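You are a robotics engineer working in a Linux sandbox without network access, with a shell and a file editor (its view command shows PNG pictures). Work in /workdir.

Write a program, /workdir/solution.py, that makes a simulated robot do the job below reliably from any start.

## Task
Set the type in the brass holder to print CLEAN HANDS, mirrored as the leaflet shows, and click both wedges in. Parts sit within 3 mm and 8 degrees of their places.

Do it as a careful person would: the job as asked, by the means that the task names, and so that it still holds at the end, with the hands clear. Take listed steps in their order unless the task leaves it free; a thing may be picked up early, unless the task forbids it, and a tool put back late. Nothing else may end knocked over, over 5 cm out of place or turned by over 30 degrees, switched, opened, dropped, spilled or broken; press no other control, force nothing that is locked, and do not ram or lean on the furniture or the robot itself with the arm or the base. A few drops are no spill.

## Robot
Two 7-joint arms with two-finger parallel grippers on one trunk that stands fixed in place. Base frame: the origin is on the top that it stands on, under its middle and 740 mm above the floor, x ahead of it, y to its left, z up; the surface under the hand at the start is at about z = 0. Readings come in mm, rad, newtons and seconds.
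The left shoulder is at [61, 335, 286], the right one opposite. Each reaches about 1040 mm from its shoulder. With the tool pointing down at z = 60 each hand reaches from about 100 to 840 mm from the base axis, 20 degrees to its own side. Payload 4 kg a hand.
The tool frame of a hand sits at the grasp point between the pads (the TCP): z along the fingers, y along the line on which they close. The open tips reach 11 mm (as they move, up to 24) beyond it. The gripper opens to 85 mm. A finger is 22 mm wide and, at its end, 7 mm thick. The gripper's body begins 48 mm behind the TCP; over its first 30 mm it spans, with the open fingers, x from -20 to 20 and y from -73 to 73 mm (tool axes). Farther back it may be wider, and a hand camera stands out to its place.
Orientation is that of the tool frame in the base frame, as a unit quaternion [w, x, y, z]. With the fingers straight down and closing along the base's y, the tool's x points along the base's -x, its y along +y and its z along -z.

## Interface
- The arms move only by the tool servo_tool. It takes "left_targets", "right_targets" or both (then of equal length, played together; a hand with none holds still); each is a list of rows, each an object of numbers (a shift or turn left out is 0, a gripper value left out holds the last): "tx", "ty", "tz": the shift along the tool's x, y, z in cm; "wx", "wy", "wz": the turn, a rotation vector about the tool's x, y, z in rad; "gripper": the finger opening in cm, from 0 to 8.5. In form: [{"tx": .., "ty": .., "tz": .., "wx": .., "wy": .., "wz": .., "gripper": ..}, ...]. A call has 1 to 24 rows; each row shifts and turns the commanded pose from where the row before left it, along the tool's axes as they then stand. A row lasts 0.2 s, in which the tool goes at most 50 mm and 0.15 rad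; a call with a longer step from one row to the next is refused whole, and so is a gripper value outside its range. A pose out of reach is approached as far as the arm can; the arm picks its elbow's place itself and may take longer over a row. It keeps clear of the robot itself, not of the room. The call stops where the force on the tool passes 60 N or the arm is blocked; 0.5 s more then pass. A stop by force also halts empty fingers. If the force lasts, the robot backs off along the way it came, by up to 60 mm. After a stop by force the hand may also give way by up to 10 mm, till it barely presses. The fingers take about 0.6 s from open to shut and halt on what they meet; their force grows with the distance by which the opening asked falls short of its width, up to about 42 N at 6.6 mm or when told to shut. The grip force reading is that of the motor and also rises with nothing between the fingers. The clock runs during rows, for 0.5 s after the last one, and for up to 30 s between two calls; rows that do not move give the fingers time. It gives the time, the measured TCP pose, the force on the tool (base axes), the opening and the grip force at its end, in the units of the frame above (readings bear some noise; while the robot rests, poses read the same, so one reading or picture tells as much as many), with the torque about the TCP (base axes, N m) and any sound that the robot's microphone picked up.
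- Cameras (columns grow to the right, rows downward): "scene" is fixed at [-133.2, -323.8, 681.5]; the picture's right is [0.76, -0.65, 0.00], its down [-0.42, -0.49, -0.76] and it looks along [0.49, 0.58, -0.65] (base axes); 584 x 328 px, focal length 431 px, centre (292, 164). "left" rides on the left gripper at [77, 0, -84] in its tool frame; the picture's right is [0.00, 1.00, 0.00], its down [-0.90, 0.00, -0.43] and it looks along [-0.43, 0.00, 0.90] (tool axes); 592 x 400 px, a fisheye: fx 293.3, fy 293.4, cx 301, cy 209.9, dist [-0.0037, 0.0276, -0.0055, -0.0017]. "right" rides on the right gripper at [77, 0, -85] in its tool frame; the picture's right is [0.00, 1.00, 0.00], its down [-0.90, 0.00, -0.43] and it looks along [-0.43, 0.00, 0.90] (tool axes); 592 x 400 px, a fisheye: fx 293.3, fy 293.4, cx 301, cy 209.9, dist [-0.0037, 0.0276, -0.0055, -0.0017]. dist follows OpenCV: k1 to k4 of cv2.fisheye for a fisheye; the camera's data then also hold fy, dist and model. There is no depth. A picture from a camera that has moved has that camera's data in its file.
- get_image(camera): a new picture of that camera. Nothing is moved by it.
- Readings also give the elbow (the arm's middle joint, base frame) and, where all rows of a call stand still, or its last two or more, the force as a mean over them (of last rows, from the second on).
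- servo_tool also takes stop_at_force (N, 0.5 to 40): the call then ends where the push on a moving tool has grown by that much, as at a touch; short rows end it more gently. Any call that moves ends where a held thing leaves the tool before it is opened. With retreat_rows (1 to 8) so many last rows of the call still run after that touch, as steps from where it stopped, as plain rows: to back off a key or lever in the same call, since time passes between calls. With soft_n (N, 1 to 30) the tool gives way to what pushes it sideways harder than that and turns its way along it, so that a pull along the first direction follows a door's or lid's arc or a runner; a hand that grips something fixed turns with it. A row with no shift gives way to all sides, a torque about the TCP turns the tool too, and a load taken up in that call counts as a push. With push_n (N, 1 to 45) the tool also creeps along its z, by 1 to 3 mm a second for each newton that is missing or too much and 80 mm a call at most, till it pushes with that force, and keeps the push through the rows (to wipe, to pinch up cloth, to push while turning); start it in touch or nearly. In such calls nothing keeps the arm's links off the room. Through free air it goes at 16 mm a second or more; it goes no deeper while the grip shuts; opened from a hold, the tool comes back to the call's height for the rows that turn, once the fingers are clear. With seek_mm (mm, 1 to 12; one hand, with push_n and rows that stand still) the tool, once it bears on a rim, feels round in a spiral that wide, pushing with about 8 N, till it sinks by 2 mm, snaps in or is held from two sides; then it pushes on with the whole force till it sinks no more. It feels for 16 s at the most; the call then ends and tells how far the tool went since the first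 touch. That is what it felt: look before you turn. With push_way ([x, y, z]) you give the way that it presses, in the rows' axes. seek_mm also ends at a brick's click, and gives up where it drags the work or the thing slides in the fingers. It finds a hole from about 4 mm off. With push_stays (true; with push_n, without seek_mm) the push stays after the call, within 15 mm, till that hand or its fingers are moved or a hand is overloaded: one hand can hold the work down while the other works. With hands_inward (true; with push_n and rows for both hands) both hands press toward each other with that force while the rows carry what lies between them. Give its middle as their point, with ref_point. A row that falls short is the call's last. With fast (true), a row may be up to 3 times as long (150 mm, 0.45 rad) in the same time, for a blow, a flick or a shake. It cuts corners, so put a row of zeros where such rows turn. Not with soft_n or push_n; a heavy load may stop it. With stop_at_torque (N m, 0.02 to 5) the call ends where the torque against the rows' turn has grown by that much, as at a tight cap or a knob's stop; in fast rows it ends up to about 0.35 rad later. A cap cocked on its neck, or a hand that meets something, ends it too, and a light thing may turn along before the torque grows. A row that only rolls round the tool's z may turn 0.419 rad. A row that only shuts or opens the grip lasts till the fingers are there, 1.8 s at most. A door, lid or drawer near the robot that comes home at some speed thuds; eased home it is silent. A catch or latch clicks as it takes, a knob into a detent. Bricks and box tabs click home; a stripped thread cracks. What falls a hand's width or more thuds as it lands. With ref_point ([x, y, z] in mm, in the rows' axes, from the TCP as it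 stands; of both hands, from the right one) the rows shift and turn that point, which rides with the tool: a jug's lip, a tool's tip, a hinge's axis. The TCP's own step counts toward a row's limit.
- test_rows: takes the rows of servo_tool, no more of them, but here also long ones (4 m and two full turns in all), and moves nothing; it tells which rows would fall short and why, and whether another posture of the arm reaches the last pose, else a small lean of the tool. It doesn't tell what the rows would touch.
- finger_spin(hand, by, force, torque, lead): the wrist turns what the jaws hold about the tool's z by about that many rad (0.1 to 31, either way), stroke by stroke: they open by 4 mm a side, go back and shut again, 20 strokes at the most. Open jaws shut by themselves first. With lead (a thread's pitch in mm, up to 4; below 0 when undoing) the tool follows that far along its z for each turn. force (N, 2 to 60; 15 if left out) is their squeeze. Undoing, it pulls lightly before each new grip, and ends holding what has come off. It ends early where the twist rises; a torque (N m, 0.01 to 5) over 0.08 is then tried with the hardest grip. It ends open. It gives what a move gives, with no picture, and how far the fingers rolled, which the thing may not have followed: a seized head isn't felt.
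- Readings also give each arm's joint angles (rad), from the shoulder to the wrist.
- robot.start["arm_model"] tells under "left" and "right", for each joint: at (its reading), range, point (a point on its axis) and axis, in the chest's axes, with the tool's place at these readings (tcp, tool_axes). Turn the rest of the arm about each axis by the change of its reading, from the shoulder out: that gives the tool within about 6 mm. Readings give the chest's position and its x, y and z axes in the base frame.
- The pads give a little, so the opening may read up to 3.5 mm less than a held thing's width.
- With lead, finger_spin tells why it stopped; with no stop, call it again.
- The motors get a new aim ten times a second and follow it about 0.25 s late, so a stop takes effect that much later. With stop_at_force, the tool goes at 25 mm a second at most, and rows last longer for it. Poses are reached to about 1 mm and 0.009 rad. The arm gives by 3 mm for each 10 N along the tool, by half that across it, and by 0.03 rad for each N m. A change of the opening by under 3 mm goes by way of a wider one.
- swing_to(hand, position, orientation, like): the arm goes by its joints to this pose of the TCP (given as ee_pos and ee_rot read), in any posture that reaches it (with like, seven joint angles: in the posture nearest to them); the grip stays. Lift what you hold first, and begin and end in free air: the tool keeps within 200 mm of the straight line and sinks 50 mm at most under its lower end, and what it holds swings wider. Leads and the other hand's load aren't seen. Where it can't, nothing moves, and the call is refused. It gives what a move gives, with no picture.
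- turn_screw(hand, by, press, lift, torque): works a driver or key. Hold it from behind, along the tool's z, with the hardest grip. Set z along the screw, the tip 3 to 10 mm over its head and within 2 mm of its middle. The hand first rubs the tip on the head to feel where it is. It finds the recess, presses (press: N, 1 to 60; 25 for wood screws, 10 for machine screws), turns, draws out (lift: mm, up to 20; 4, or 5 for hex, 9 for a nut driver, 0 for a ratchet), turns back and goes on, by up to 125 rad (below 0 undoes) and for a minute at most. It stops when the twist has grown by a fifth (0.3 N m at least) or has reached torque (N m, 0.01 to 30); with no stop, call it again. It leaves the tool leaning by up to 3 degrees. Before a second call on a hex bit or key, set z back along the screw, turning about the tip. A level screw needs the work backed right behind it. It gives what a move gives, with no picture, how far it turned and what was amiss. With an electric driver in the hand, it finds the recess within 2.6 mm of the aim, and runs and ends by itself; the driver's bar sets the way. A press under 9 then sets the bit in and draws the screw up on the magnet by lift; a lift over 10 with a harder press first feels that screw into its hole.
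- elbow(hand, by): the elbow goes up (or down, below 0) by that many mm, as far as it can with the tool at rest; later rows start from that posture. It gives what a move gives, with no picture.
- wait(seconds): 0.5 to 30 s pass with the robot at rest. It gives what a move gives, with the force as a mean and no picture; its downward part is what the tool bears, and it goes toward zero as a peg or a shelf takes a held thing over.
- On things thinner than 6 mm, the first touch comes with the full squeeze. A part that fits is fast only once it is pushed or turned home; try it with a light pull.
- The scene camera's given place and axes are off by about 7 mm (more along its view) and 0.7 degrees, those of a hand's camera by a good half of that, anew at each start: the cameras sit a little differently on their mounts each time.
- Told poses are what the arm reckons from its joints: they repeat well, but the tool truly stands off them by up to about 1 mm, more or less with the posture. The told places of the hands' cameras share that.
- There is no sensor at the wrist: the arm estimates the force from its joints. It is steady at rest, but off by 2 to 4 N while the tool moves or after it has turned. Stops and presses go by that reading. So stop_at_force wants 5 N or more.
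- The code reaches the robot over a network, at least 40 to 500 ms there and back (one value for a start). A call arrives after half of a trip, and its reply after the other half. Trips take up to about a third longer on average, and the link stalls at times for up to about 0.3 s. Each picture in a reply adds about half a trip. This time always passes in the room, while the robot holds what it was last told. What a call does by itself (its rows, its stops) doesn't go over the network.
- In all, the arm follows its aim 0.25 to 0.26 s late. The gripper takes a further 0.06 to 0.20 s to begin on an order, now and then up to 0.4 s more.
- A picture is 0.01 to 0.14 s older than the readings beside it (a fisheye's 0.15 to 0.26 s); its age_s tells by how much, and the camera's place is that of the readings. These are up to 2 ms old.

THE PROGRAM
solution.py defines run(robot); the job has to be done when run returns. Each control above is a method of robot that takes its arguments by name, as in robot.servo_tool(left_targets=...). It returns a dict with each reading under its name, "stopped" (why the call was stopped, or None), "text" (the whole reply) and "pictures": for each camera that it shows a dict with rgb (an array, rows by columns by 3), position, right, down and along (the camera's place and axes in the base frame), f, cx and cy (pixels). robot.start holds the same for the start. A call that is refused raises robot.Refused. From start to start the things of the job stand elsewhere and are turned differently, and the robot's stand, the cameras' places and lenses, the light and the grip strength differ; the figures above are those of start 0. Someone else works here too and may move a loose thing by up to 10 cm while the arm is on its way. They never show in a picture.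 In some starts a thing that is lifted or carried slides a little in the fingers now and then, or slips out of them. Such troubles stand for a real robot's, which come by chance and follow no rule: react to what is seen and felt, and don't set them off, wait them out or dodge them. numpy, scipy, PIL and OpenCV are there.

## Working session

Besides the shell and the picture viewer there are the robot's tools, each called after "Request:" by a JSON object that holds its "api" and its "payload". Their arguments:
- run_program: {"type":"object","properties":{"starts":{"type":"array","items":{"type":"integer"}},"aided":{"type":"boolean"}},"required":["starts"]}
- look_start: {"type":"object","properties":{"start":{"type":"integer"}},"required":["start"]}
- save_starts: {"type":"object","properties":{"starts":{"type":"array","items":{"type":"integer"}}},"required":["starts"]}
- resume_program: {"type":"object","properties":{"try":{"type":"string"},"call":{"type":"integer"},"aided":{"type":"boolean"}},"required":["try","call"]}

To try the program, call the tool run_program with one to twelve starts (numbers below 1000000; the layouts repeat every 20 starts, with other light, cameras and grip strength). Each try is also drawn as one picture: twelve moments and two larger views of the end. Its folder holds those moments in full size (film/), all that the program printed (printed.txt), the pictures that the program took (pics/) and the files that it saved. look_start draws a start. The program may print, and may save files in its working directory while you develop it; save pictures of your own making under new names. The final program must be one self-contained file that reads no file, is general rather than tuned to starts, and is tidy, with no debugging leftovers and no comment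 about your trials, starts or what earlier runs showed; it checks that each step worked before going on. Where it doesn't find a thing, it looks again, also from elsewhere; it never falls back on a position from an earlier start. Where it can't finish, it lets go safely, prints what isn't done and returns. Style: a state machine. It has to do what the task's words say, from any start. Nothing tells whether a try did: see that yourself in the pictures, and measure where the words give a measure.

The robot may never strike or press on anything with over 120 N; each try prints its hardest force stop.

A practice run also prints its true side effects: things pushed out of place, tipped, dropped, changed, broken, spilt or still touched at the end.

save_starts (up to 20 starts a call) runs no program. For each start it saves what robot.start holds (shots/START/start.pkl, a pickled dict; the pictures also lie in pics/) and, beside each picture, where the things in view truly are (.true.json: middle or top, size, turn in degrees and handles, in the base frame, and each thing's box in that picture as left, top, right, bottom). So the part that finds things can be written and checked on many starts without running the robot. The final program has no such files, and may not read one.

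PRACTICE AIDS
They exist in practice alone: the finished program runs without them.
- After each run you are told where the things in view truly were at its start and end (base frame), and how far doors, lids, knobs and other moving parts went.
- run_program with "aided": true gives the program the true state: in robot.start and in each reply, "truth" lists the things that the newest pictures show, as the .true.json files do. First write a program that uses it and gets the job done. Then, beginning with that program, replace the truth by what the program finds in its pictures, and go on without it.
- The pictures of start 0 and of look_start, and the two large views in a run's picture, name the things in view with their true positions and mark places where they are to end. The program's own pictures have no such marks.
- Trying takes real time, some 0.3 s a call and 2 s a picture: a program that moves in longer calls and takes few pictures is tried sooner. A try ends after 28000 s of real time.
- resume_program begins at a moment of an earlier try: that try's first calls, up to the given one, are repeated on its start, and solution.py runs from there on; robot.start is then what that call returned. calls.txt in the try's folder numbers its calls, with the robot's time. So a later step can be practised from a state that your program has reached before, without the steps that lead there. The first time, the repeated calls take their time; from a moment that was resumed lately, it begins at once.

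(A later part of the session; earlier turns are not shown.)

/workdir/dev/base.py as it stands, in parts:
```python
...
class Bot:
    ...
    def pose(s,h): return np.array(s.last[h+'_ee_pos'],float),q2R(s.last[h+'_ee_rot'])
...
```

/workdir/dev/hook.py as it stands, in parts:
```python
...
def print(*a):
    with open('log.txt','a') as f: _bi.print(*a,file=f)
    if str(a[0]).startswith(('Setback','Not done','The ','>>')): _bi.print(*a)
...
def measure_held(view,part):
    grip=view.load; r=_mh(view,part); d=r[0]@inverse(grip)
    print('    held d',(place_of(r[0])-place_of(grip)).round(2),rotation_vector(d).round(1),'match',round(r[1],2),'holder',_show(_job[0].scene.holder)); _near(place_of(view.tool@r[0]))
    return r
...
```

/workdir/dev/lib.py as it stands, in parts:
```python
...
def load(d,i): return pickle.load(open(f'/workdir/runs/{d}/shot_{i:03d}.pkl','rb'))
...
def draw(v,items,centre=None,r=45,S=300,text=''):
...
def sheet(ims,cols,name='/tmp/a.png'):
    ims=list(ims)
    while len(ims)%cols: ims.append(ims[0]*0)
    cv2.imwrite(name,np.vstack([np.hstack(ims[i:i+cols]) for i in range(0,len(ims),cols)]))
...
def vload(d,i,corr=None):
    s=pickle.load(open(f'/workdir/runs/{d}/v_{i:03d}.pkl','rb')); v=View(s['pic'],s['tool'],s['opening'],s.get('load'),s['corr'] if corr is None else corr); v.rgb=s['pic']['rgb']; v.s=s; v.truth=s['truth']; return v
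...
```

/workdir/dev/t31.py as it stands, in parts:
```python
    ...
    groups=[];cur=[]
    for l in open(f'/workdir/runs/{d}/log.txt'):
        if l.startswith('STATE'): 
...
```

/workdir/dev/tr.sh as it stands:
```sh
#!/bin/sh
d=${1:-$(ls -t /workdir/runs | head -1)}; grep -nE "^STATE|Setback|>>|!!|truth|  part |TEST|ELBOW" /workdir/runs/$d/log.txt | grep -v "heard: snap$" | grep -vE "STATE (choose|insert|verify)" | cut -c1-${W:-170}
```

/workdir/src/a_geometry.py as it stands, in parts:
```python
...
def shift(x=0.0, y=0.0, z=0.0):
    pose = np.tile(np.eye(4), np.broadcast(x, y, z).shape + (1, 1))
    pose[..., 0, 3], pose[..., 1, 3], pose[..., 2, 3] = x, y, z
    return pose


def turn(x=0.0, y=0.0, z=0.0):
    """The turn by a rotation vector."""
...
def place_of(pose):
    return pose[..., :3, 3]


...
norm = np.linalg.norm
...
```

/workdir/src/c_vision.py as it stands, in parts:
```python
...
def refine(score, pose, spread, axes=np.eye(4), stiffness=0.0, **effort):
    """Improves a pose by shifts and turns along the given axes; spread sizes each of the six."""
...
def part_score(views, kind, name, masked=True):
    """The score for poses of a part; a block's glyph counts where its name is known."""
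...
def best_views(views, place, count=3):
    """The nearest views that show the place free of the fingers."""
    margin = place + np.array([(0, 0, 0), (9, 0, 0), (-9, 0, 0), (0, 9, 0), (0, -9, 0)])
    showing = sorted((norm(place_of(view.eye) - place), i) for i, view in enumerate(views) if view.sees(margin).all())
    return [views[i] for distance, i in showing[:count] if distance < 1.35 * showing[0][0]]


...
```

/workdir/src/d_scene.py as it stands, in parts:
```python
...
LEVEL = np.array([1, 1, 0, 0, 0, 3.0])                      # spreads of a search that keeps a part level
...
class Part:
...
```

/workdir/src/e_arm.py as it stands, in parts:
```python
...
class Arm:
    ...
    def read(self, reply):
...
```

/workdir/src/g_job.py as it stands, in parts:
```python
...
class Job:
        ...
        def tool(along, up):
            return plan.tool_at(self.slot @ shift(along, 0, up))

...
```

```bash
cd /workdir; sed -n '307,318p;351,360p;585,593p' runs/026_start3/log.txt | cut -c1-220; echo; sed -n '916,1125p' runs/026_start3/log.txt | grep -v " pic " | cut -c1-190 | head -130
```

```text
STATE grasp call 343 t 472 4 (None, [324.0, 13.0, 24.0])
    mv l 479.6 [330.4  16.2  74.1] e [ 0.1 -0.9  0.1] [ 0.3 -0.3  0.4] F [-0. -1. -2.] w 30.7 j [ 22  41 -42 110  39  45 -11] [  36. -205.] el [316 236 606]
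    mv l 482.8 [327.7  14.6  72.7] e [-0.5  0.6  0.6] [-0.2  0.1 -0.3] F [-1. -3. -0.] w 30.7 j [ 34  36 -22 111  21  38 -68] [  35. -132.] el [264 200 630]
    mv l 486.2 [324.9  13.1  71.2] e [-0.3 -0.  -0. ] [-0.   0.2  0. ] F [-0. -0. -3.] w 30.7 j [  49   33   -1  111    1   36 -125] [ 35. -56.] el [216 158 637]
    mv l 487.9 [324.4  12.8  70.9] e [ 0.7 -0.1  0.2] [-0.  -0.2 -0.2] F [-3. -1. -3.] w 30.7
    mv l 488.9 [324.4  12.8  62.8] e [-0.2  0.5  0.7] [-0.  -0.2 -0.2] F [-2. -1. -2.] w 30.7
    mv l 490.8 [324.4  12.8  46.8] e [-0.1  0.2 -0.9] [ 0.1 -0.1  0.4] F [ 0. -1.  2.] w 30.7
Setback: the fingers did not get the part
STATE recover call 355 t 494 4 (None, [324.0, 13.0, 24.0])
    mv l 497.6 [327.2  10.   71.1] e [ -1.9   1.7 -14.5] [ 0.3  0.5 -0.5] F [ 3. -0.  3.] w 33.9
Setback: the arm fell short
STATE recover call 357 t 498 4 (None, [324.0, 13.0, 24.0])
STATE grasp call 393 t 542 4 (None, [324.0, 13.0, 24.0])
    mv l 548.5 [321.9   8.2  71.8] e [0.  0.4 0. ] [0.  0.1 0.1] F [-2.  1. -0.] w 30.7 j [ 28  38 -33 110  31  41 -10] [  36. -199.] el [291 214 618]
    mv l 550.5 [324.3  12.7  70.9] e [-0.3  0.2 -0.3] [-0.   0.   0.1] F [-0.  2.  1.] w 30.7 j [ 24  40 -38 110  36  42   7] [  35. -221.] el [307 226 610]
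    mv l 551.5 [324.3  12.7  62.9] e [-0.6 -0.6 -0.2] [-0.   0.   0.1] F [1. 3. 3.] w 30.7
    mv l 553.1 [324.3  12.7  46.9] e [-0.   0.6 -0.4] [ 0.2 -0.   0.1] F [-1. -2. -2.] w 30.7
Setback: the fingers did not get the part
STATE recover call 401 t 557 4 (None, [324.0, 13.0, 24.0])
    mv l 559.9 [327.4  10.6  71.2] e [ -2.9   2.6 -12.7] [ 0.3  0.5 -0.3] F [-2. -0. -3.] w 32.0
Setback: the arm fell short
STATE recover call 403 t 560 4 (None, [324.0, 13.0, 24.0])
STATE grasp call 673 t 919 4 (None, [324.0, 11.0, 24.0])
    mv r 926.3 [323.7  11.4  70.9] e [ 0.1 -0.5  0.1] [-0.2 -0.2 -0. ] F [-2. -0. -0.] w 30.7 j [ 50  35  -3 108   3  37  34] [  37. -144.] el [ 218 -147  630]
    mv r 927.3 [323.7  11.4  63. ] e [ 0.3 -0.7 -0.3] [ 0.2 -0.2 -0.1] F [1. 2. 0.] w 30.7
    mv r 928.9 [323.7  11.4  47. ] e [-0.2  0.2 -0.8] [ 0.2 -0.  -0.1] F [-0. -1.  2.] w 30.7
Setback: the fingers did not get the part
STATE recover call 679 t 933 4 (None, [324.0, 11.0, 24.0])
    mv r 936.0 [327.   14.2  71.2] e [ -3.4  -2.6 -12. ] [-0.6  0.4 -0. ] F [ 1. -2.  3.] w 33.6
Setback: the arm fell short
STATE recover call 681 t 936 4 (None, [324.0, 11.0, 24.0])

>> monkey drop wedge 6 call 1046
    mv l 1449.3 [322.7 -20.6  85.5] e [ 0.5 -0.4  0.4] [ 0.   0.2 -0.1] F [-2.  2. -1.] w 0.0 j [ 16  52 -62 104  54  60 -10] [  41. -217.] el [377 248 550]
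Setback: the part slipped out
STATE recover call 1047 t 1449 6 ('wedge', [473.0, 258.0, 16.0])
    mv l 1452.2 [323.2 -20.9  85.9] e [0. 0. 0.] [ 0.  0. -0.] F [0. 0. 0.] w 0.0
    mat [358.5  35.5   6.    0.    0.   90. ] [398. 170.] holder [302.9  33.8  22.2  -0.   -0.  -90.3] [array([ 0.7,  1.6,  6. ,  0.2, -0.6, -0.4]), array([ 0.3, -1. , -5.3,  0.2,  0.1,  0.1
    loose [('Y', [397, -96, 18], 0.93), ('S', [368, -226, 18], 0.91), ('heart', [232, -226, 18], 0.94), ('N', [437, -222, 18], 0.9), ('T', [340, 165, 18], 0.91), ('A', [350, -94, 18], 0.92),
STATE choose call 1049 t 1452 6 ('wedge', [473.0, 258.0, 16.0])
    mv l 1455.6 [369.  -15.7 106. ] e [ 0.4  1.  -0.1] [-0.4  0.2  0.3] F [ 0.  0. -3.] w 85.1 j [  8  62 -77  98  63  75  65] [  46. -297.] el [425 287 491]
    mv l 1457.4 [378.2 -14.7 110. ] e [-0.9 -0.6 -0.2] [ 0.1 -0.3 -0.2] F [ 1.  1. -3.] w 85.1
    mv l 1461.2 [335.8  27.6 110. ] e [ 0.1 -0.2  0. ] [ 0.2 -0.2 -0.1] F [ 3. -2. -0.] w 85.1 j [  6  51 -70 108  55  63  12] [  41. -243.] el [381 305 557]
    mv l 1463.1 [323.2  40.3 110. ] e [-0.2 -0.1  0.3] [-0.2  0.1  0. ] F [ 3. -2. -2.] w 85.1 j [  6  46 -67 112  51  58  -7] [  40. -223.] el [360 309 580]
    mv l 1466.9 [280.8  -2.  110.1] e [ 0.1 -0.5  0.2] [-0.   0.2  0.1] F [ 2. -2.  1.] w 85.1 j [ 23  37 -48 111  37  49 -71] [  41. -145.] el [294 237 623]
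    mv l 1468.8 [268.2 -14.7 110. ] e [-0.4 -0.   0.3] [ 0.  -0.   0.1] F [ 2. -1.  2.] w 85.1 j [ 30  35 -42 110  32  47 -89] [  41. -121.] el [270 217 633]
STATE inspect call 1064 t 1469 6 ('wedge', [473.0, 258.0, 16.0])
    mv l 1471.7 [247.9  33.8 100. ] e [0.2 0.5 0.2] [-0.  -0.1  0. ] F [ 0. -4.  2.] w 85.1
    mv l 1475.5 [290.3  -8.4 100. ] e [ 0.4 -0.1 -0.3] [-0.   0.3  0.1] F [-1. -0.  0.] w 85.1 j [  40   32  -22  110   17   41 -142] [ 40. -55.] el [234 193 644]
    mv l 1477.4 [302.9 -21.2 100. ] e [-0.3 -0.9  0. ] [ 0.1 -0.1  0. ] F [ 1. -2.  0.] w 85.1 j [  45   33  -16  107   13   42 -157] [ 42. -34.] el [225 176 641]
STATE choose call 1072 t 1477 6 ('wedge', [473.0, 258.0, 16.0])
STATE examine call 1072 t 1477 6 ('wedge', [406.0, -7.0, 16.0])
    mv l 1481.5 [425.4 -15.7  75.2] e [ 0.1  0.3 -0. ] [ 0.2 -0.2 -0. ] F [ 2. -2.  1.] w 30.7 j [  31   49  -12   79    0   64 -160] [ 65. -27.] el [334 170 562]
    mv l 1485.2 [409.3 -10.8  75.1] e [-0.3  0.1  0.1] [-0.1  0.3 -0.1] F [ 3. -2.  1.] w 30.7 j [  25   46  -28   90   19   54 -111] [ 52. -89.] el [336 209 579]
    mv l 1488.2 [396.4  -7.1  75. ] e [ 0.2 -0.4  0.1] [ 0.2 -0.2 -0.1] F [ 1. -3.  1.] w 30.7 j [ 21  45 -38  97  35  50 -75] [  43. -134.] el [338 227 584]
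    mv l 1492.0 [404.1   0.5  75. ] e [-0.3  0.6 -0.4] [-0.2 -0.1 -0.1] F [ 1. -3.  0.] w 30.7 j [ 12  52 -55  98  50  58 -16] [  42. -206.] el [384 270 547]
    mv l 1493.9 [406.4   2.9  75. ] e [-0.6 -0.5  0.4] [-0.1  0.2  0.2] F [ 2. -2. -1.] w 30.7 j [ 10  55 -60  97  54  61   3] [  43. -227.] el [398 281 532]
    part wedge [408.2  -6.3  15.   58.9 -83.4 -83.4] 0.79
      truth wedge [408.0, -7.0, 15.0] -117.0 90 est-true [0.2 0.7 0. ]
STATE grasp call 1085 t 1494 6 ('wedge', [408.0, -6.0, 15.0])
    mv l 1498.4 [399.1   0.8  76.3] e [0.1 0.4 0.5] [0.2 0.1 0.2] F [ 3. -1.  0.] w 24.8 j [ 12  50 -60 117  83  52  21] [  16. -235.] el [371 272 563]
    mv l 1501.8 [392.4  -0.7  72.4] e [ 1.  -0.5 -0.3] [-0.1  0.  -0.3] F [ 5.  1. -2.] w 24.8 j [ 27  50 -49 133 117  64  35] [  34. -189.] el [348 193 560]
    mv l 1503.0 [392.4  -0.7  50.9] e [-0.2  0.1 -0. ] [-0.2  0.   0.2] F [ 3.  3. -1.] w 24.8
    mv l 1504.7 [392.4  -0.7  34.9] e [-0.1 -0.2 -0. ] [-0.2  0.   0.2] F [ 1. -1.  1.] w 24.8
    mv l 1508.7 [392.4  -0.8  76.2] e [ 0.   0.2 -0.4] [-0.2  0.  -0. ] F [-1. -1. -2.] w 12.0
STATE set_down call 1093 t 1509 6 ('wedge', [408.0, -6.0, 15.0])
    mv l 1512.0 [397.7   6.7  83.6] e [ 0.2 -0.2  0.2] [ 0.4 -0.2 -0.1] F [ 0. -2.  1.] w 12.0 j [ 24  49 -55 119  89  64   6] [  27. -195.] el [350 210 566]
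    mv l 1515.1 [403.   14.   86.5] e [-0.9  0.3 -0.2] [-0.1 -0.  -0. ] F [-3. -5.  3.] w 12.0 j [ 27  50 -52 105  70  70 -32] [  43. -171.] el [348 190 559]
    mv l 1518.3 [408.4  21.4  86.6] e [0.4 0.1 0.1] [ 0.2  0.  -0.3] F [-2. -4.  3.] w 12.0 j [ 35  53 -41  89  55  80 -73] [  63. -126.] el [338 144 541]
    mv l 1521.5 [413.7  28.7  83.5] e [-0.6 -0.3 -0.1] [-0.4 -0.   0.3] F [-2. -4.  2.] w 12.0 j [  43   58  -27   74   43   90 -118] [ 81. -75.] el [323  88 508]
    mv l 1524.7 [418.5  35.4  75.6] e [ 0.5  0.7 -0.5] [0.4 0.1 0.1] F [-2. -1.  1.] w 12.0 j [  51   67  -12   58   34  102 -158] [ 99. -28.] el [308  32 449]
    mv l 1526.9 [418.5  35.4  42.6] e [-0.3  0.  -0.1] [-0.1  0.1  0. ] F [ 1. -1.  2.] w 12.0
    mv l 1529.4 [418.5  35.4  31.6] e [ 0.2 -0.5  1.7] [0.  0.1 0.1] F [-1. -0.  3.] w 12.0
    mv l 1532.2 [418.6  35.1  70.8] e [-0.2  0.2 -0.8] [-0.1  0.1  0. ] F [ 0. -1. -3.] w 24.8
STATE choose call 1107 t 1532 6 ('wedge', [408.0, -6.0, 15.0])
STATE approach call 1107 t 1532 6 ('wedge', [418.0, 55.0, 16.0])
    mv l 1535.5 [421.9  45.9  76.8] e [-0.3  0.6 -0. ] [-0.2 -0.4 -0.2] F [-2. -1. -0.] w 30.7 j [  32   52  -30   84   38   75 -114] [ 67. -82.] el [342 162 550]
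    mv l 1538.7 [424.9  55.5  76.9] e [ 0.  -0.5 -0. ] [-0.1  0.1  0.3] F [-0. -1. -2.] w 30.7 j [  7  47 -48 101  43  52 -75] [  41. -143.] el [364 299 576]
    part wedge [420.2  56.   16.    0.    0.  177.9] 0.78
      truth wedge [419.0, 55.0, 16.0] 178.0 180 est-true [1.2 1.  0. ]
STATE grasp call 1112 t 1539 6 ('wedge', [420.0, 56.0, 16.0])
    mv l 1540.9 [426.6  55.7  58.4] e [-0.2 -0.2 -0.2] [ 0.   0.2 -0.4] F [-2. -0. -0.] w 30.7
    mv l 1542.5 [426.6  55.7  42.4] e [-0.   0.3 -0.4] [ 0.   0.2 -0.2] F [-0. -2.  1.] w 30.7
    mv l 1546.4 [426.6  55.9  85.2] e [-0.   0.2  0.4] [ 0.1 -0.5 -0.1] F [-1. -1. -2.] w 17.9
STATE bring call 1116 t 1546 6 ('wedge', [420.0, 56.0, 16.0])
    mv l 1549.6 [340.9  -6.8  85.2] e [-0.1 -0.3  0.2] [0.1 0.1 0.1] F [ 1.  2. -0.] w 17.9 j [ 12  54 -65 104  56  62 -24] [  41. -205.] el [389 267 540]
    mv l 1551.3 [323.7 -19.4  85.2] e [0.4 0.  0.5] [-0.  -0.2 -0. ] F [ 1.  0. -3.] w 17.9
    held d [ 0.17  0.24 -0.07] [ 0.  -1.1  0. ] match 0.79 holder [303.4  35.7  21.4   0.    0.  -89.7]
      truth wedge [325.0, -12.0, 59.0] 90.0 179 est-true [-1.1 -1.1  0.6]
STATE insert call 1121 t 1551 6 ('wedge', [420.0, 56.0, 16.0])
    mv l 1553.2 [324.  -18.1  76.6] e [-0.4  0.2  0.1] [-0.1  0.2 -0.1] F [ 1.  1. -1.] w 17.9
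    !! left 1554.9 stopped in row 5 (left hand): the force on the tool changed by as much as was asked; the commanded pose now lies on the row's line, as far along as the tool got
    mv l 1554.9 [324.  -18.1  60.6] e [ 0.3 -0.  10.1] [-0.1  0.2 -0.1] F [-1. -0.  0.] w 17.9
Setback: stopped in row 5 (left hand): the force on the tool changed by as much as was asked; the commanded pose now lies on the row's line, as far along as the tool got
STATE recover call 1123 t 1555 6 ('wedge', [420.0, 56.0, 16.0])
    mv l 1558.2 [324.3 -18.2  85.3] e [-0.3 -0.2  0.2] [-0.1 -0.1  0. ] F [ 2.  0. -3.] w 17.9
    mat [358.5  35.5   6.    0.    0.   90. ] [398. 170.] holder [303.4  35.7  21.4   0.    0.  -89.7] [array([ 0.7,  1.6,  6. ,  0.2, -0.6, -0.4]), array([ 0.3, -1. , -5.3,  0.2,  0.1,  0.1
    loose [('Y', [397, -96, 18], 0.93), ('S', [368, -226, 18], 0.91), ('heart', [232, -226, 18], 0.94), ('N', [437, -222, 18], 0.9), ('T', [340, 165, 18], 0.91), ('A', [350, -94, 18], 0.92),
STATE bring call 1125 t 1558 6 ('wedge', [420.0, 56.0, 16.0])
    mv l 1559.8 [324.  -18.1  85.2] e [-0.2  0.6 -0.2] [ 0.5 -0.3 -0.1] F [ 1. -0. -1.] w 17.9
    held d [-0.18  0.38 -0.29] [-0.  -2.5  0.1] match 0.8 holder [303.2  35.2  21.4   0.    0.  -89.8]
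      truth wedge [324.0, -10.0, 59.0] 90.0 179 est-true [-0.7 -1.3  0.1]
STATE insert call 1128 t 1560 6 ('wedge', [420.0, 56.0, 16.0])
    mv l 1561.6 [324.  -17.6  76.6] e [-0.2 -0.1  0.2] [-0.2  0.1  0.1] F [ 3. -0.  0.] w 17.9
    !! left 1563.5 stopped in row 5 (left hand): the force on the tool changed by as much as was asked; the commanded pose now lies on the row's line, as far along as the tool got
    mv l 1563.5 [324.  -17.6  60.6] e [ 0.1 -0.  10.2] [-0.1  0.1  0.1] F [-2. -1. -2.] w 17.9
Setback: stopped in row 5 (left hand): the force on the tool changed by as much as was asked; the commanded pose now lies on the row's line, as far along as the tool got
STATE recover call 1130 t 1564 6 ('wedge', [420.0, 56.0, 16.0])
    mv l 1566.8 [324.2 -17.6  85.2] e [ 0.1  0.2 -0.2] [ 0. -0. -0.] F [-3.  1. -2.] w 17.9
    mat [358.5  35.5   6.    0.    0.   90. ] [398. 170.] holder [303.2  35.2  21.4   0.    0.  -89.8] [array([ 0.7,  1.6,  6. ,  0.2, -0.6, -0.4]), array([ 0.3, -1. , -5.3,  0.2,  0.1,  0.1
    loose [('Y', [397, -96, 18], 0.93), ('S', [368, -226, 18], 0.91), ('heart', [232, -226, 18], 0.94), ('N', [437, -222, 18], 0.9), ('T', [340, 165, 18], 0.91), ('A', [350, -94, 18], 0.92),
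STATE put_aside call 1132 t 1567 6 ('wedge', [420.0, 56.0, 16.0])
STATE set_down call 1132 t 1567 6 ('wedge', [420.0, 56.0, 16.0])
    mv l 1568.8 [ 278.3 -109.4   85.2] e [-0.9 -0.2 -0.6] [ 0.2 -0.3 -0. ] F [-1.  3. -1.] w 17.9 j [ 26  58 -67  97  59  64 -10] [  41. -219.] el [382 181 512]
    mv l 1571.1 [ 278.3 -109.4   52.2] e [0.3 0.3 0.5] [-0.3  0.2 -0. ] F [-0. -4.  2.] w 17.9
    !! left 1573.9 stopped in row 8 (left hand): the force on the tool changed by as much as was asked; the commanded pose now lies on the row's line, as far along as the tool got
    mv l 1573.9 [ 278.3 -109.4   41.2] e [0.7 0.1 4. ] [-0.1  0.1 -0. ] F [1. 2. 1.] w 17.9
    mv l 1576.6 [ 279.  -109.3   71.6] e [ 0.  0. -0.] [-0.2  0.   0.1] F [-0.  1. -2.] w 30.7
STATE choose call 1138 t 1577 6 ('wedge', [420.0, 56.0, 16.0])
STATE inspect call 1138 t 1577 6 ('wedge', [420.0, 56.0, 16.0])
    mv l 1579.0 [303.2  90.2 100. ] e [-0.2 -0.2  0.7] [ 0.1 -0.2 -0.2] F [-0.  2.  1.] w 85.1 j [ -1  47 -72 121  56  56 -12] [  33. -225.] el [361 347 580]
    mv l 1582.8 [317.2  44.3 105.6] e [-0.3 -0.4  0.1] [0.2 0.3 0.3] F [ 4.  2. -1.] w 85.1 j [  6  54 -79 118  69  69  39] [  31. -273.] el [396 303 538]
    mv l 1585.8 [328.5   7.7 109.6] e [ 0.7 -0.3 -0.4] [ 0.1 -0.2 -0.3] F [ 2.  6. -1.] w 85.1 j [ 14  58 -81 116  77  78  85] [  31. -308.] el [406 257 514]
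STATE choose call 1146 t 1586 6 ('wedge', [420.0, 56.0, 16.0])
STATE approach call 1146 t 1586 6 ('wedge', [278.0, -104.0, 16.0])
    mv l 1590.4 [298.7 -62.1  90.2] e [-0.2  0.3  0.6] [-0.1  0.2  0.3] F [ 2.  3. -2.] w 30.7 j [ 22  59 -73 103  67  71  28] [  39. -256.] el [394 203 508]
    mv l 1593.2 [ 277.4 -110.8   76.9] e [ 0.1  0.1 -0.1] [ 0.2 -0.3 -0.2] F [ 1.  2. -1.] w 30.7 j [ 30  59 -65  94  58  67  -9] [  45. -216.] el [376 161 506]
    part wedge [ 279.2 -104.8   16.    -0.    -0.   -99.6] 0.84
      truth wedge [280.0, -104.0, 16.0] 80.0 180 est-true [-0.8 -0.8  0. ]
STATE grasp call 1151 t 1593 6 ('wedge', [279.0, -105.0, 16.0])
    mv l 1595.0 [ 278.1 -111.1   58.4] e [-0.8 -0.1 -0. ] [-0.4  0.1 -0.2] F [1. 3. 0.] w 30.7
    mv l 1596.6 [ 278.1 -111.1   42.4] e [-0.  -0.1  0.1] [-0.4  0.1  0.2] F [-1. -1.  1.] w 30.7
    mv l 1600.5 [ 278.1 -111.2   85.6] e [ 0.1 -1.   0.2] [0.2 0.3 0.2] F [-0. -0. -2.] w 0.0
Setback: the part slipped out
STATE recover call 1155 t 1600 6 ('wedge', [279.0, -105.0, 16.0])
    !! left 1603.3 stopped in row 1 (left hand): the held thing left the tool; the commanded pose is now the measured one
    mv l 1603.3 [ 278.  -111.    85.9] e [0. 0. 0.] [-0. -0.  0.] F [ 0.  0. -0.] w 0.0
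Setback: stopped in row 1 (left hand): the held thing left the tool; the commanded pose is now the measured one
STATE recover call 1157 t 1603 6 ('wedge', [279.0, -105.0, 16.0])
    mv l 1606.1 [ 278.  -111.    85.9] e [0. 0. 0.] [-0. -0.  0.] F [0. 0. 0.] w 0.0
    mat [358.5  35.5   6.    0.    0.   90. ] [398. 170.] holder [303.1  35.4  21.9   0.    0.  -90. ] [array([ 0.7,  1.6,  6. ,  0.2, -0.6, -0.4]), array([ 0.3, -1. , -5.3,  0.2,  0.1,  0.1
    loose [('Y', [397, -96, 18], 0.93), ('S', [368, -226, 18], 0.91), ('heart', [232, -226, 18], 0.94), ('N', [437, -222, 18], 0.9), ('T', [340, 165, 18], 0.91), ('A', [350, -94, 18], 0.92),
STATE choose call 1159 t 1606 6 ('wedge', [279.0, -105.0, 16.0])
    mv l 1609.6 [ 328.8 -105.2  107.8] e [ 0.1  0.2 -0. ] [-0.3  0.1  0.1] F [-0.  3. -3.] w 85.1 j [ 22  66 -79  88  65  81  67] [  51. -295.] el [418 194 461]
    mv l 1611.2 [ 333.9 -104.6  110. ] e [ 0.  -0.7  0. ] [ 0.1  0.  -0.1] F [ 0.  4. -2.] w 85.1
    mv l 1615.0 [291.6 -62.4 110. ] e [-0.4 -0.  -0.2] [ 0.2 -0.3  0.4] F [-1.  1.  1.] w 85.1 j [ 21  55 -70  99  57  69   3] [  46. -230.] el [383 215 530]
    mv l 1616.9 [278.9 -49.6 110. ] e [0.6 0.  0.5] [0.2 0.2 0. ] F [2. 3. 0.] w 85.1 j [ 21  52 -67 103  53  65 -17] [  45. -210.] el [369 222 550]
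    mv l 1620.7 [236.7 -91.9 110.1] e [-0.5  0.   0.8] [-0.1  0.1 -0. ] F [ 0.  3. -0.] w 85.1 j [ 36  45 -51  99  41  57 -82] [  46. -134.] el [301 165 589]
    mv l 1622.7 [ 223.9 -104.6  110. ] e [ 0.1 -0.1 -0.8] [ 0.1 -0.1 -0.3] F [-1.  0.  2.] w 85.1 j [  42   43  -45   98   36   55 -100] [  47. -111.] el [276 148 598]
STATE approach call 1174 t 1623 6 ('wedge', [277.0, -103.0, 16.0])
    mv l 1627.2 [ 271.7 -108.8   79.9] e [-0.1 -0.   0.3] [-0.   0.   0.1] F [-2.  2.  2.] w 31.7 j [  49   42  -23   95   21   47 -156] [ 45. -42.] el [246 122 601]
    mv l 1628.8 [ 276.5 -109.2   76.9] e [0.1 0.1 0.1] [ 0.  -0.  -0.1] F [-1.  0.  1.] w 31.7
    part wedge [ 278.  -100.6   16.     0.     0.    81.5] 0.77
      truth wedge [278.0, -103.0, 16.0] 80.0 180 est-true [-0.   2.4  0. ]
STATE grasp call 1179 t 1629 6 ('wedge', [278.0, -101.0, 16.0])
    mv l 1630.7 [ 277.  -106.9   58.4] e [-0.4  0.2  0.4] [ 0.  -0.  -0.1] F [-1. -0.  2.] w 31.7
    mv l 1632.5 [ 277.  -106.9   42.4] e [ 0.2 -0.3  0.1] [ 0.  -0.  -0.1] F [-1.  1.  0.] w 31.7
    mv l 1636.4 [ 277.1 -107.1   85.3] e [-0.6 -0.3  1.1] [ 0. -0. -0.] F [ 1. -0. -2.] w 17.9
STATE bring call 1183 t 1636 6 ('wedge', [278.0, -101.0, 16.0])
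    mv l 1638.4 [323.1 -19.3  85.3] e [-0.1  0.7 -0.2] [-0.   0.2  0.5] F [ 1.  0. -1.] w 17.9 j [  44   35  -13  106   11   41 -153] [ 40. -37.] el [236 168 632]
    held d [ 0.13 -0.34  0.37] [-0.1 -0.7 -0.2] match 0.83 holder [303.7  35.5  22.6   0.    0.  -90. ]
      truth wedge [323.0, -14.0, 59.0] 90.0 179 est-true [-0.5  2.2 -0.6]
```

```bash
cd /workdir; W=160 dev/tr.sh 026_start3 | sed -n '/monkey drop D/,$p' | head -60; sed -n '1278,1330p' runs/026_start3/log.txt | grep -E "pic|STATE|shows" | cut -c1-160
```

```text
1278:>> monkey drop D 8 call 1374
1280:Setback: the part slipped out
1281:STATE recover call 1375 t 1943 8 ('D', [427.0, -18.0, 18.0])
1296:STATE inspect call 1392 t 1962 8 ('D', [427.0, -18.0, 18.0])
1303:STATE examine call 1400 t 1974 8 (None, [283.0, 56.0, 21.0])
1318:    part None [282.6  56.2  21.   68.5 -70.4 -70.4] 0.55
1319:      truth D [286.0, 56.0, 27.0] -91.0 132 est-true [-3.4  0.2 -6. ]
1321:STATE examine call 1421 t 2007 8 (None, [282.0, 57.0, 20.0])
1336:    part None [ 282.2   56.7   20.  -126.2    2.3  126.2] 0.64
1337:      truth D [286.0, 56.0, 27.0] -91.0 132 est-true [-3.8  0.7 -7. ]
1339:STATE search call 1442 t 2040 8 (None, [282.0, 57.0, 20.0])
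1348:STATE search call 1450 t 2049 8 (None, [282.0, 57.0, 20.0])
1379:STATE examine call 1490 t 2090 8 (None, [283.0, 56.0, 18.0])
1395:    part None [283.4  56.   18.  130.2 124.3   0. ] 0.53
1396:      truth D [286.0, 56.0, 27.0] -91.0 132 est-true [-2.6 -0.  -9. ]
1398:STATE examine call 1513 t 2128 8 (None, [282.0, 57.0, 15.0])
1414:    part None [282.2  56.8  15.   69.2 -69.5 -69.5] 0.6
1415:      truth D [286.0, 56.0, 27.0] -91.0 132 est-true [ -3.8   0.8 -12. ]
1417:STATE search call 1536 t 2161 8 (None, [282.0, 57.0, 15.0])
1426:STATE examine call 1544 t 2169 8 (None, [285.0, 58.0, 23.0])
1441:    part None [285.2  58.   23.3  95.8 -85.4 -56.9] 0.65
1442:      truth D [286.0, 56.0, 27.0] -91.0 132 est-true [-0.8  2.  -3.7]
1444:STATE examine call 1565 t 2199 8 (None, [277.0, 57.0, 31.0])
1460:    part None [276.8  56.6  31.   67.9 -71.4 -71.4] 0.49
1461:      truth D [286.0, 56.0, 27.0] -91.0 132 est-true [-9.2  0.6  4. ]
1463:STATE examine call 1588 t 2232 8 (None, [282.0, 57.0, 14.0])
1479:    part None [ 282.3   56.8   14.  -126.6    1.5  126.6] 0.54
1480:      truth D [286.0, 56.0, 27.0] -91.0 132 est-true [ -3.7   0.8 -13. ]
1482:STATE examine call 1611 t 2266 8 (None, [277.0, 56.0, 21.0])
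1498:    part None [276.7  56.5  21.   68.8 -70.  -70. ] 0.49
1499:      truth D [286.0, 56.0, 27.0] -91.0 132 est-true [-9.3  0.5 -6. ]
1501:STATE examine call 1634 t 2301 8 (None, [282.0, 57.0, 14.0])
1517:    part None [ 282.4   56.6   14.  -126.1    2.6  126.1] 0.53
1518:      truth D [286.0, 56.0, 27.0] -91.0 132 est-true [ -3.6   0.6 -13. ]
1520:STATE examine call 1657 t 2334 8 (None, [277.0, 57.0, 21.0])
1536:    part None [276.7  56.5  21.   68.7 -70.1 -70.1] 0.49
1537:      truth D [286.0, 56.0, 27.0] -91.0 132 est-true [-9.3  0.5 -6. ]
1539:STATE examine call 1680 t 2368 8 (None, [282.0, 57.0, 14.0])
1555:    part None [ 282.4   56.6   14.  -126.7    1.2  126.7] 0.53
1556:      truth D [286.0, 56.0, 27.0] -91.0 132 est-true [ -3.6   0.6 -13. ]
1558:STATE examine call 1703 t 2402 8 (None, [277.0, 57.0, 21.0])
1574:    part None [276.7  56.5  21.   69.1 -69.6 -69.6] 0.48
1575:      truth D [286.0, 56.0, 27.0] -91.0 132 est-true [-9.3  0.5 -6. ]
1577:STATE examine call 1726 t 2433 8 (None, [282.0, 57.0, 14.0])
1593:    part None [ 282.2   56.9   14.  -126.8    1.1  126.8] 0.54
1594:      truth D [286.0, 56.0, 27.0] -91.0 132 est-true [ -3.8   0.9 -13. ]
1596:STATE examine call 1749 t 2465 8 (None, [282.0, 57.0, 14.0])
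1612:    part None [ 282.1   56.9   14.  -126.8    1.1  126.8] 0.61
1613:      truth D [286.0, 56.0, 27.0] -91.0 132 est-true [ -3.9   0.9 -13. ]
1615:STATE search call 1772 t 2498 8 (None, [282.0, 57.0, 14.0])
1624:STATE examine call 1780 t 2506 8 (None, [285.0, 58.0, 24.0])
1639:    part None [284.7  58.1  24.3  96.3 -84.1 -57.3] 0.63
1640:      truth D [286.0, 56.0, 27.0] -91.0 132 est-true [-1.3  2.1 -2.7]
1642:STATE search call 1801 t 2535 8 (None, [285.0, 58.0, 24.0])
1651:STATE examine call 1809 t 2544 8 (None, [285.0, 58.0, 24.0])
1666:    part None [285.   57.8  24.1  94.8 -86.1 -57.2] 0.63
1667:      truth D [286.0, 56.0, 27.0] -91.0 132 est-true [-1.   1.8 -2.9]
1669:STATE examine call 1830 t 2573 8 (None, [276.0, 56.0, 21.0])
1685:    part None [276.   56.5  21.   68.9 -69.8 -69.8] 0.49
1686:      truth D [286.0, 56.0, 27.0] -91.0 132 est-true [-10.    0.5  -6. ]
STATE recover call 1375 t 1943 8 ('D', [427.0, -18.0, 18.0])
STATE choose call 1377 t 1946 8 ('D', [427.0, -18.0, 18.0])
    pic 221 left choose
    pic 222 left choose
    pic 223 left choose
STATE inspect call 1392 t 1962 8 ('D', [427.0, -18.0, 18.0])
    pic 224 left inspect
    pic 225 left inspect
STATE choose call 1400 t 1974 8 ('D', [427.0, -18.0, 18.0])
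STATE examine call 1400 t 1974 8 (None, [283.0, 56.0, 21.0])
    pic 226 left examine
    pic 227 left examine
    pic 228 left examine
    pic 229 left examine
    pic 230 left examine
STATE choose call 1421 t 2007 8 (None, [283.0, 56.0, 21.0])
STATE examine call 1421 t 2007 8 (None, [282.0, 57.0, 20.0])
    pic 231 left examine
    pic 232 left examine
    pic 233 left examine
```

```bash
cd /workdir; cat > /tmp/t.py <<'E'
exec(open('/workdir/dev/lib.py').read())
ims=[]
for i in range(221,229):
    v=vload('026_start3',i); ims.append(draw(v,[],(286,56,27),r=60,S=330,text=str(i)))
sheet(ims,4)
print([ (t['name'],t['centre'],t['yaw'],t['tilt']) for t in v.truth if ' d ' in t['name'].lower() or ' s ' in t['name'].lower()])
E
python3 /tmp/t.py
```

```text
[('letter s type block', [285.0, 80.0, 24.0], 90.0, 0), ('letter d type block', [286.0, 56.0, 27.0], -91.0, 132)]
```

View /tmp/a.png

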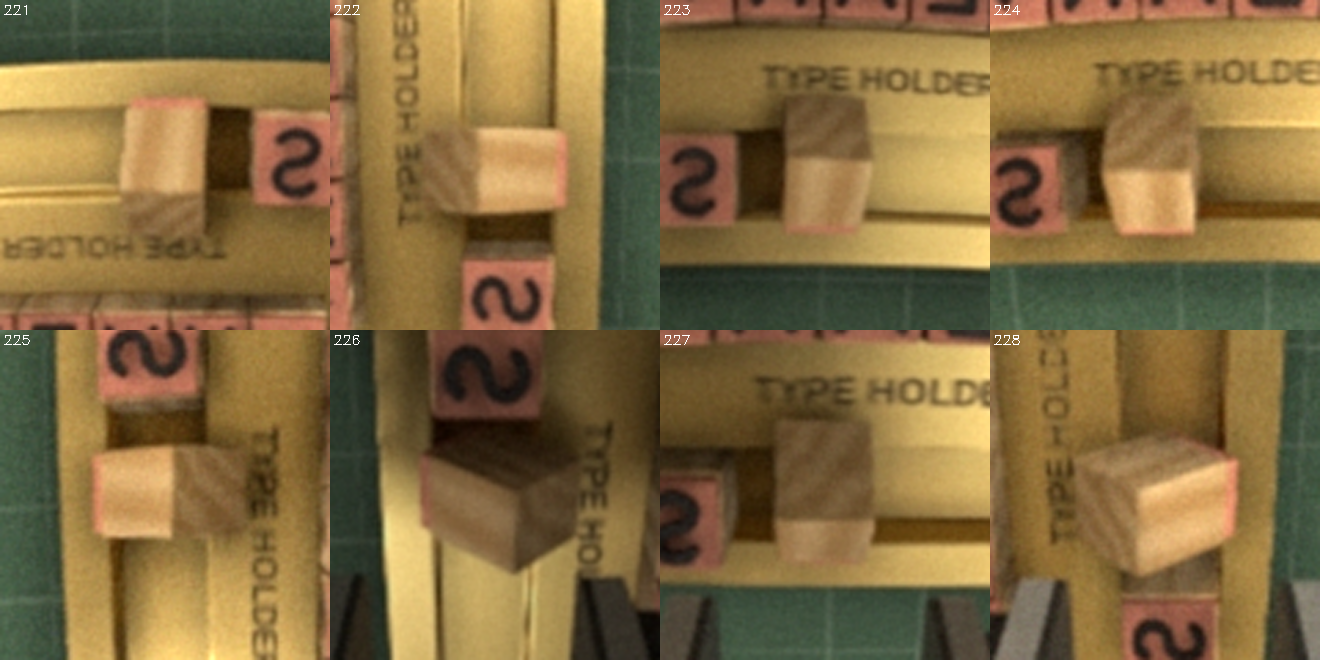

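```bash
cd /workdir; cat > /tmp/t.py <<'E'
exec(open('/workdir/dev/lib.py').read())
import os
def pair(views,pose,masked=True):
    return [refine(part_score(views,'wedge',None,masked),pose@f,0.7*LEVEL if masked else [1,.5,1,.5,2,1]) for f in (np.eye(4),turn(x=180))]
for d in sys.argv[1:]:
    log=open(f'runs/{d}/log.txt').read().split('\n'); st=None
    for l in log:
        if l.startswith('STATE'): st=l; pics=[]
        if l.startswith('    pic') : pics.append(int(l.split()[1]))
        if st and "'wedge'" in st:
            if l.startswith('    part wedge'):
                vals=[float(x) for x in l[l.index('[')+1:l.index(']')].split()]; pose=shift(*vals[:3])@turn(*vals[3:])
                vs=[vload(d,i) for i in pics[:3]]
                if not vs[0].truth: continue
                t=min(vs[0].truth,key=lambda t:norm(place_of(pose)-t['centre']))
                print(d,st.split()[1],pics,'tilt',t['tilt'],[round(m,3) for _,m in pair(best_views(vs,place_of(pose)) or vs,pose)])
            if l.startswith('    held d'):
                v=vload(d,pics[-1]); 
                if not v.truth: continue
                g,m=measure_held(v,Part('wedge',None,'wedge')); pose=v.tool@g
                t=min(v.truth,key=lambda t:norm(place_of(pose)-t['centre']))
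                print(d,'held',pics,'tilt',t['tilt'],[round(m,3) for _,m in pair([v],pose,False)])
E
python3 /tmp/t.py 026_start3 026_start2 026_start5 026_start1 019_start16 019_start17 019_start19 018_start11 018_start12 018_start15
```

```text
026_start3 approach [176] tilt 0 [0.857, 0.741]
026_start3 examine [182, 183, 184] tilt 90 [0.792, 0.825]
026_start3 approach [185] tilt 180 [0.782, 0.807]
026_start3 held [186] tilt 179 [0.791, 0.789]
026_start3 held [187] tilt 179 [0.809, 0.79]
026_start3 approach [190] tilt 180 [0.84, 0.777]
026_start3 approach [194] tilt 180 [0.774, 0.801]
026_start3 held [195] tilt 179 [0.837, 0.776]
026_start2 approach [55] tilt 0 [0.841, 0.73]
026_start2 examine [65, 66, 67] tilt 90 [0.709, 0.709]
026_start2 examine [68, 69, 70] tilt 90 [0.828, 0.792]
026_start2 examine [71, 72, 73] tilt 90 [0.831, 0.758]
026_start2 approach [74] tilt 0 [0.839, 0.732]
026_start2 held [75] tilt 1 [0.809, 0.715]
026_start2 examine [160, 161, 162] tilt 90 [0.876, 0.802]
026_start2 examine [163, 164, 165] tilt 90 [0.882, 0.8]
026_start2 approach [166] tilt 0 [0.859, 0.749]
026_start2 held [167] tilt 0 [0.814, 0.687]
026_start5 approach [55] tilt 0 [0.846, 0.756]
026_start5 approach [61] tilt 0 [0.881, 0.795]
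026_start5 held [62] tilt 2 [0.829, 0.708]
026_start5 examine [117, 118, 119, 120, 121] tilt 0 [0.558, 0.384]
026_start5 examine [192, 193, 194] tilt 90 [0.798, 0.789]
026_start5 approach [195] tilt 0 [0.855, 0.764]
026_start1 approach [80] tilt 0 [0.873, 0.775]
026_start1 held [81] tilt 1 [0.851, 0.695]
019_start16 approach [113] tilt 0 [0.863, 0.756]
019_start16 held [114] tilt 1 [0.81, 0.694]
019_start16 approach [151] tilt 0 [0.876, 0.802]
019_start16 held [152] tilt 1 [0.86, 0.745]
019_start19 approach [76] tilt 0 [0.854, 0.77]
019_start19 approach [82] tilt 180 [0.854, 0.832]
019_start19 approach [88] tilt 0 [0.858, 0.766]
019_start19 held [89] tilt 2 [0.859, 0.691]
019_start19 examine [128, 129, 130] tilt 90 [0.815, 0.789]
019_start19 examine [131, 132, 133] tilt 90 [0.818, 0.793]
019_start19 approach [134] tilt 0 [0.841, 0.751]
019_start19 held [135] tilt 0 [0.847, 0.696]
018_start11 approach [46] tilt 0 [0.892, 0.796]
018_start11 held [47] tilt 1 [0.825, 0.705]
018_start11 approach [70] tilt 0 [0.888, 0.792]
018_start11 held [71] tilt 0 [0.821, 0.743]
018_start12 approach [43] tilt 0 [0.857, 0.795]
018_start12 held [44] tilt 3 [0.859, 0.705]
018_start12 approach [67] tilt 0 [0.854, 0.773]
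018_start12 held [68] tilt 0 [0.852, 0.717]
018_start15 approach [42] tilt 0 [0.893, 0.789]
018_start15 held [43] tilt 2 [0.838, 0.724]
018_start15 approach [70] tilt 0 [0.882, 0.76]
018_start15 held [71] tilt 3 [0.838, 0.72]
```

```bash
cd /workdir; cat > /tmp/t.py <<'E'
exec(open('/workdir/dev/lib.py').read())
ims=[]
for d,i in [('026_start3',176),('026_start3',185),('026_start3',190),('026_start3',194),('019_start19',82),('026_start3',182),('026_start3',183),('026_start3',184),('026_start3',186),('026_start2',75),('026_start5',192),('026_start5',193),('026_start5',194),('019_start19',128),('026_start2',74)]:
    v=vload(d,i); t=min([t for t in v.truth if 'wedge' in t['name']],key=lambda t:norm(place_of(v.tool)-t['centre']))
    ims.append(draw(v,[],t['centre'],r=45,S=270,text=f"{i} tilt {t['tilt']}"))
sheet(ims,5)
E
python3 /tmp/t.py
```

```text
(no output)
```

View /tmp/a.png

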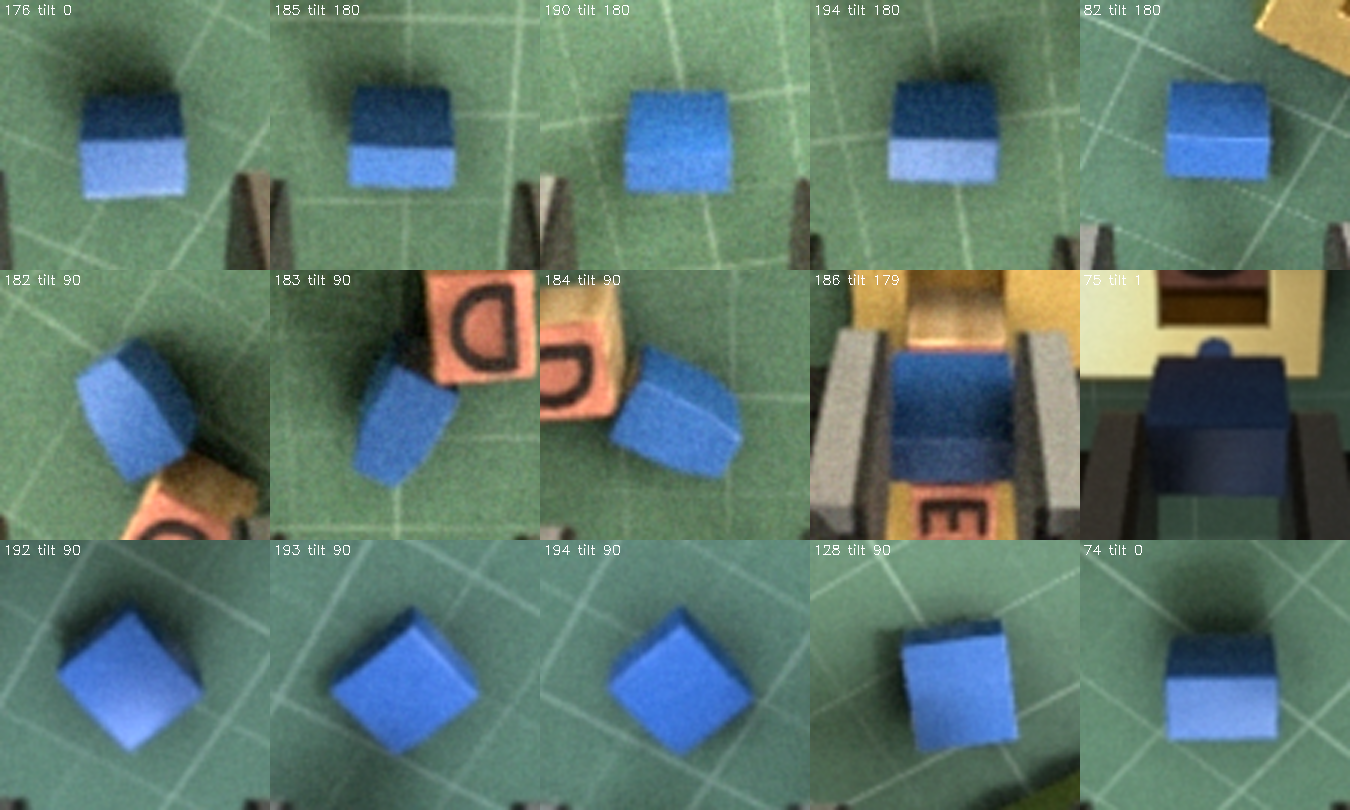

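```bash
cd /workdir; cat > dev/t32.py <<'E'
exec(open('/workdir/dev/lib.py').read())
import os,pickle
# collect multi-view sets of wedges on the mat with truth
sets=[]
for d in sys.argv[1:]:
    log=open(f'runs/{d}/log.txt').read().split('\n'); groups=[]
    for l in log:
        if l.startswith('STATE'): groups.append((l.split()[1],[]))
        if l.startswith('    pic'): groups[-1][1].append(int(l.split()[1]))
    for st,pics in groups:
        if st in('examine','choose') and len(pics)>=2:
            s=[pickle.load(open(f'runs/{d}/v_{i:03d}.pkl','rb')) for i in pics[:3]]
            if not s[0]['truth']: continue
            mid=np.mean([place_of(x['tool']) for x in s],0)
            for t in s[0]['truth']:
                if 'wedge' in t['name'] and norm(mid[:2]-t['centre'][:2])<50 and t['centre'][2]<19: sets.append((d,pics[:3],t)); print(d,st,pics,t['centre'],t['yaw'],t['tilt'])
pickle.dump(sets,open('/tmp/wsets.pkl','wb'))
E
python3 dev/t32.py $(ls runs | grep -E "^0(1[1-9]|2)" | while read d; do [ -f runs/$d/log.txt ] && [ -f runs/$d/v_020.pkl ] && echo $d; done)
```

```text
019_start19 examine [128, 129, 130] [373.0, -7.0, 12.0] 162.0 90
019_start19 examine [131, 132, 133] [399.0, -5.0, 12.0] 160.0 90
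026_start2 examine [65, 66, 67] [358.0, -40.0, 15.0] -119.0 90
026_start2 examine [65, 66, 67] [345.0, -65.0, 12.0] -147.0 90
026_start2 examine [68, 69, 70] [317.0, -95.0, 12.0] -150.0 90
026_start2 examine [71, 72, 73] [419.0, 86.0, 15.0] -41.0 90
026_start2 examine [160, 161, 162] [358.0, -40.0, 15.0] -119.0 90
026_start2 examine [163, 164, 165] [317.0, -53.0, 15.0] -121.0 90
026_start3 examine [182, 183, 184] [408.0, -7.0, 15.0] -117.0 90
026_start3 choose [191, 192, 193] [278.0, -103.0, 16.0] 80.0 180
026_start5 examine [192, 193, 194] [341.0, 16.0, 12.0] 72.0 90
```

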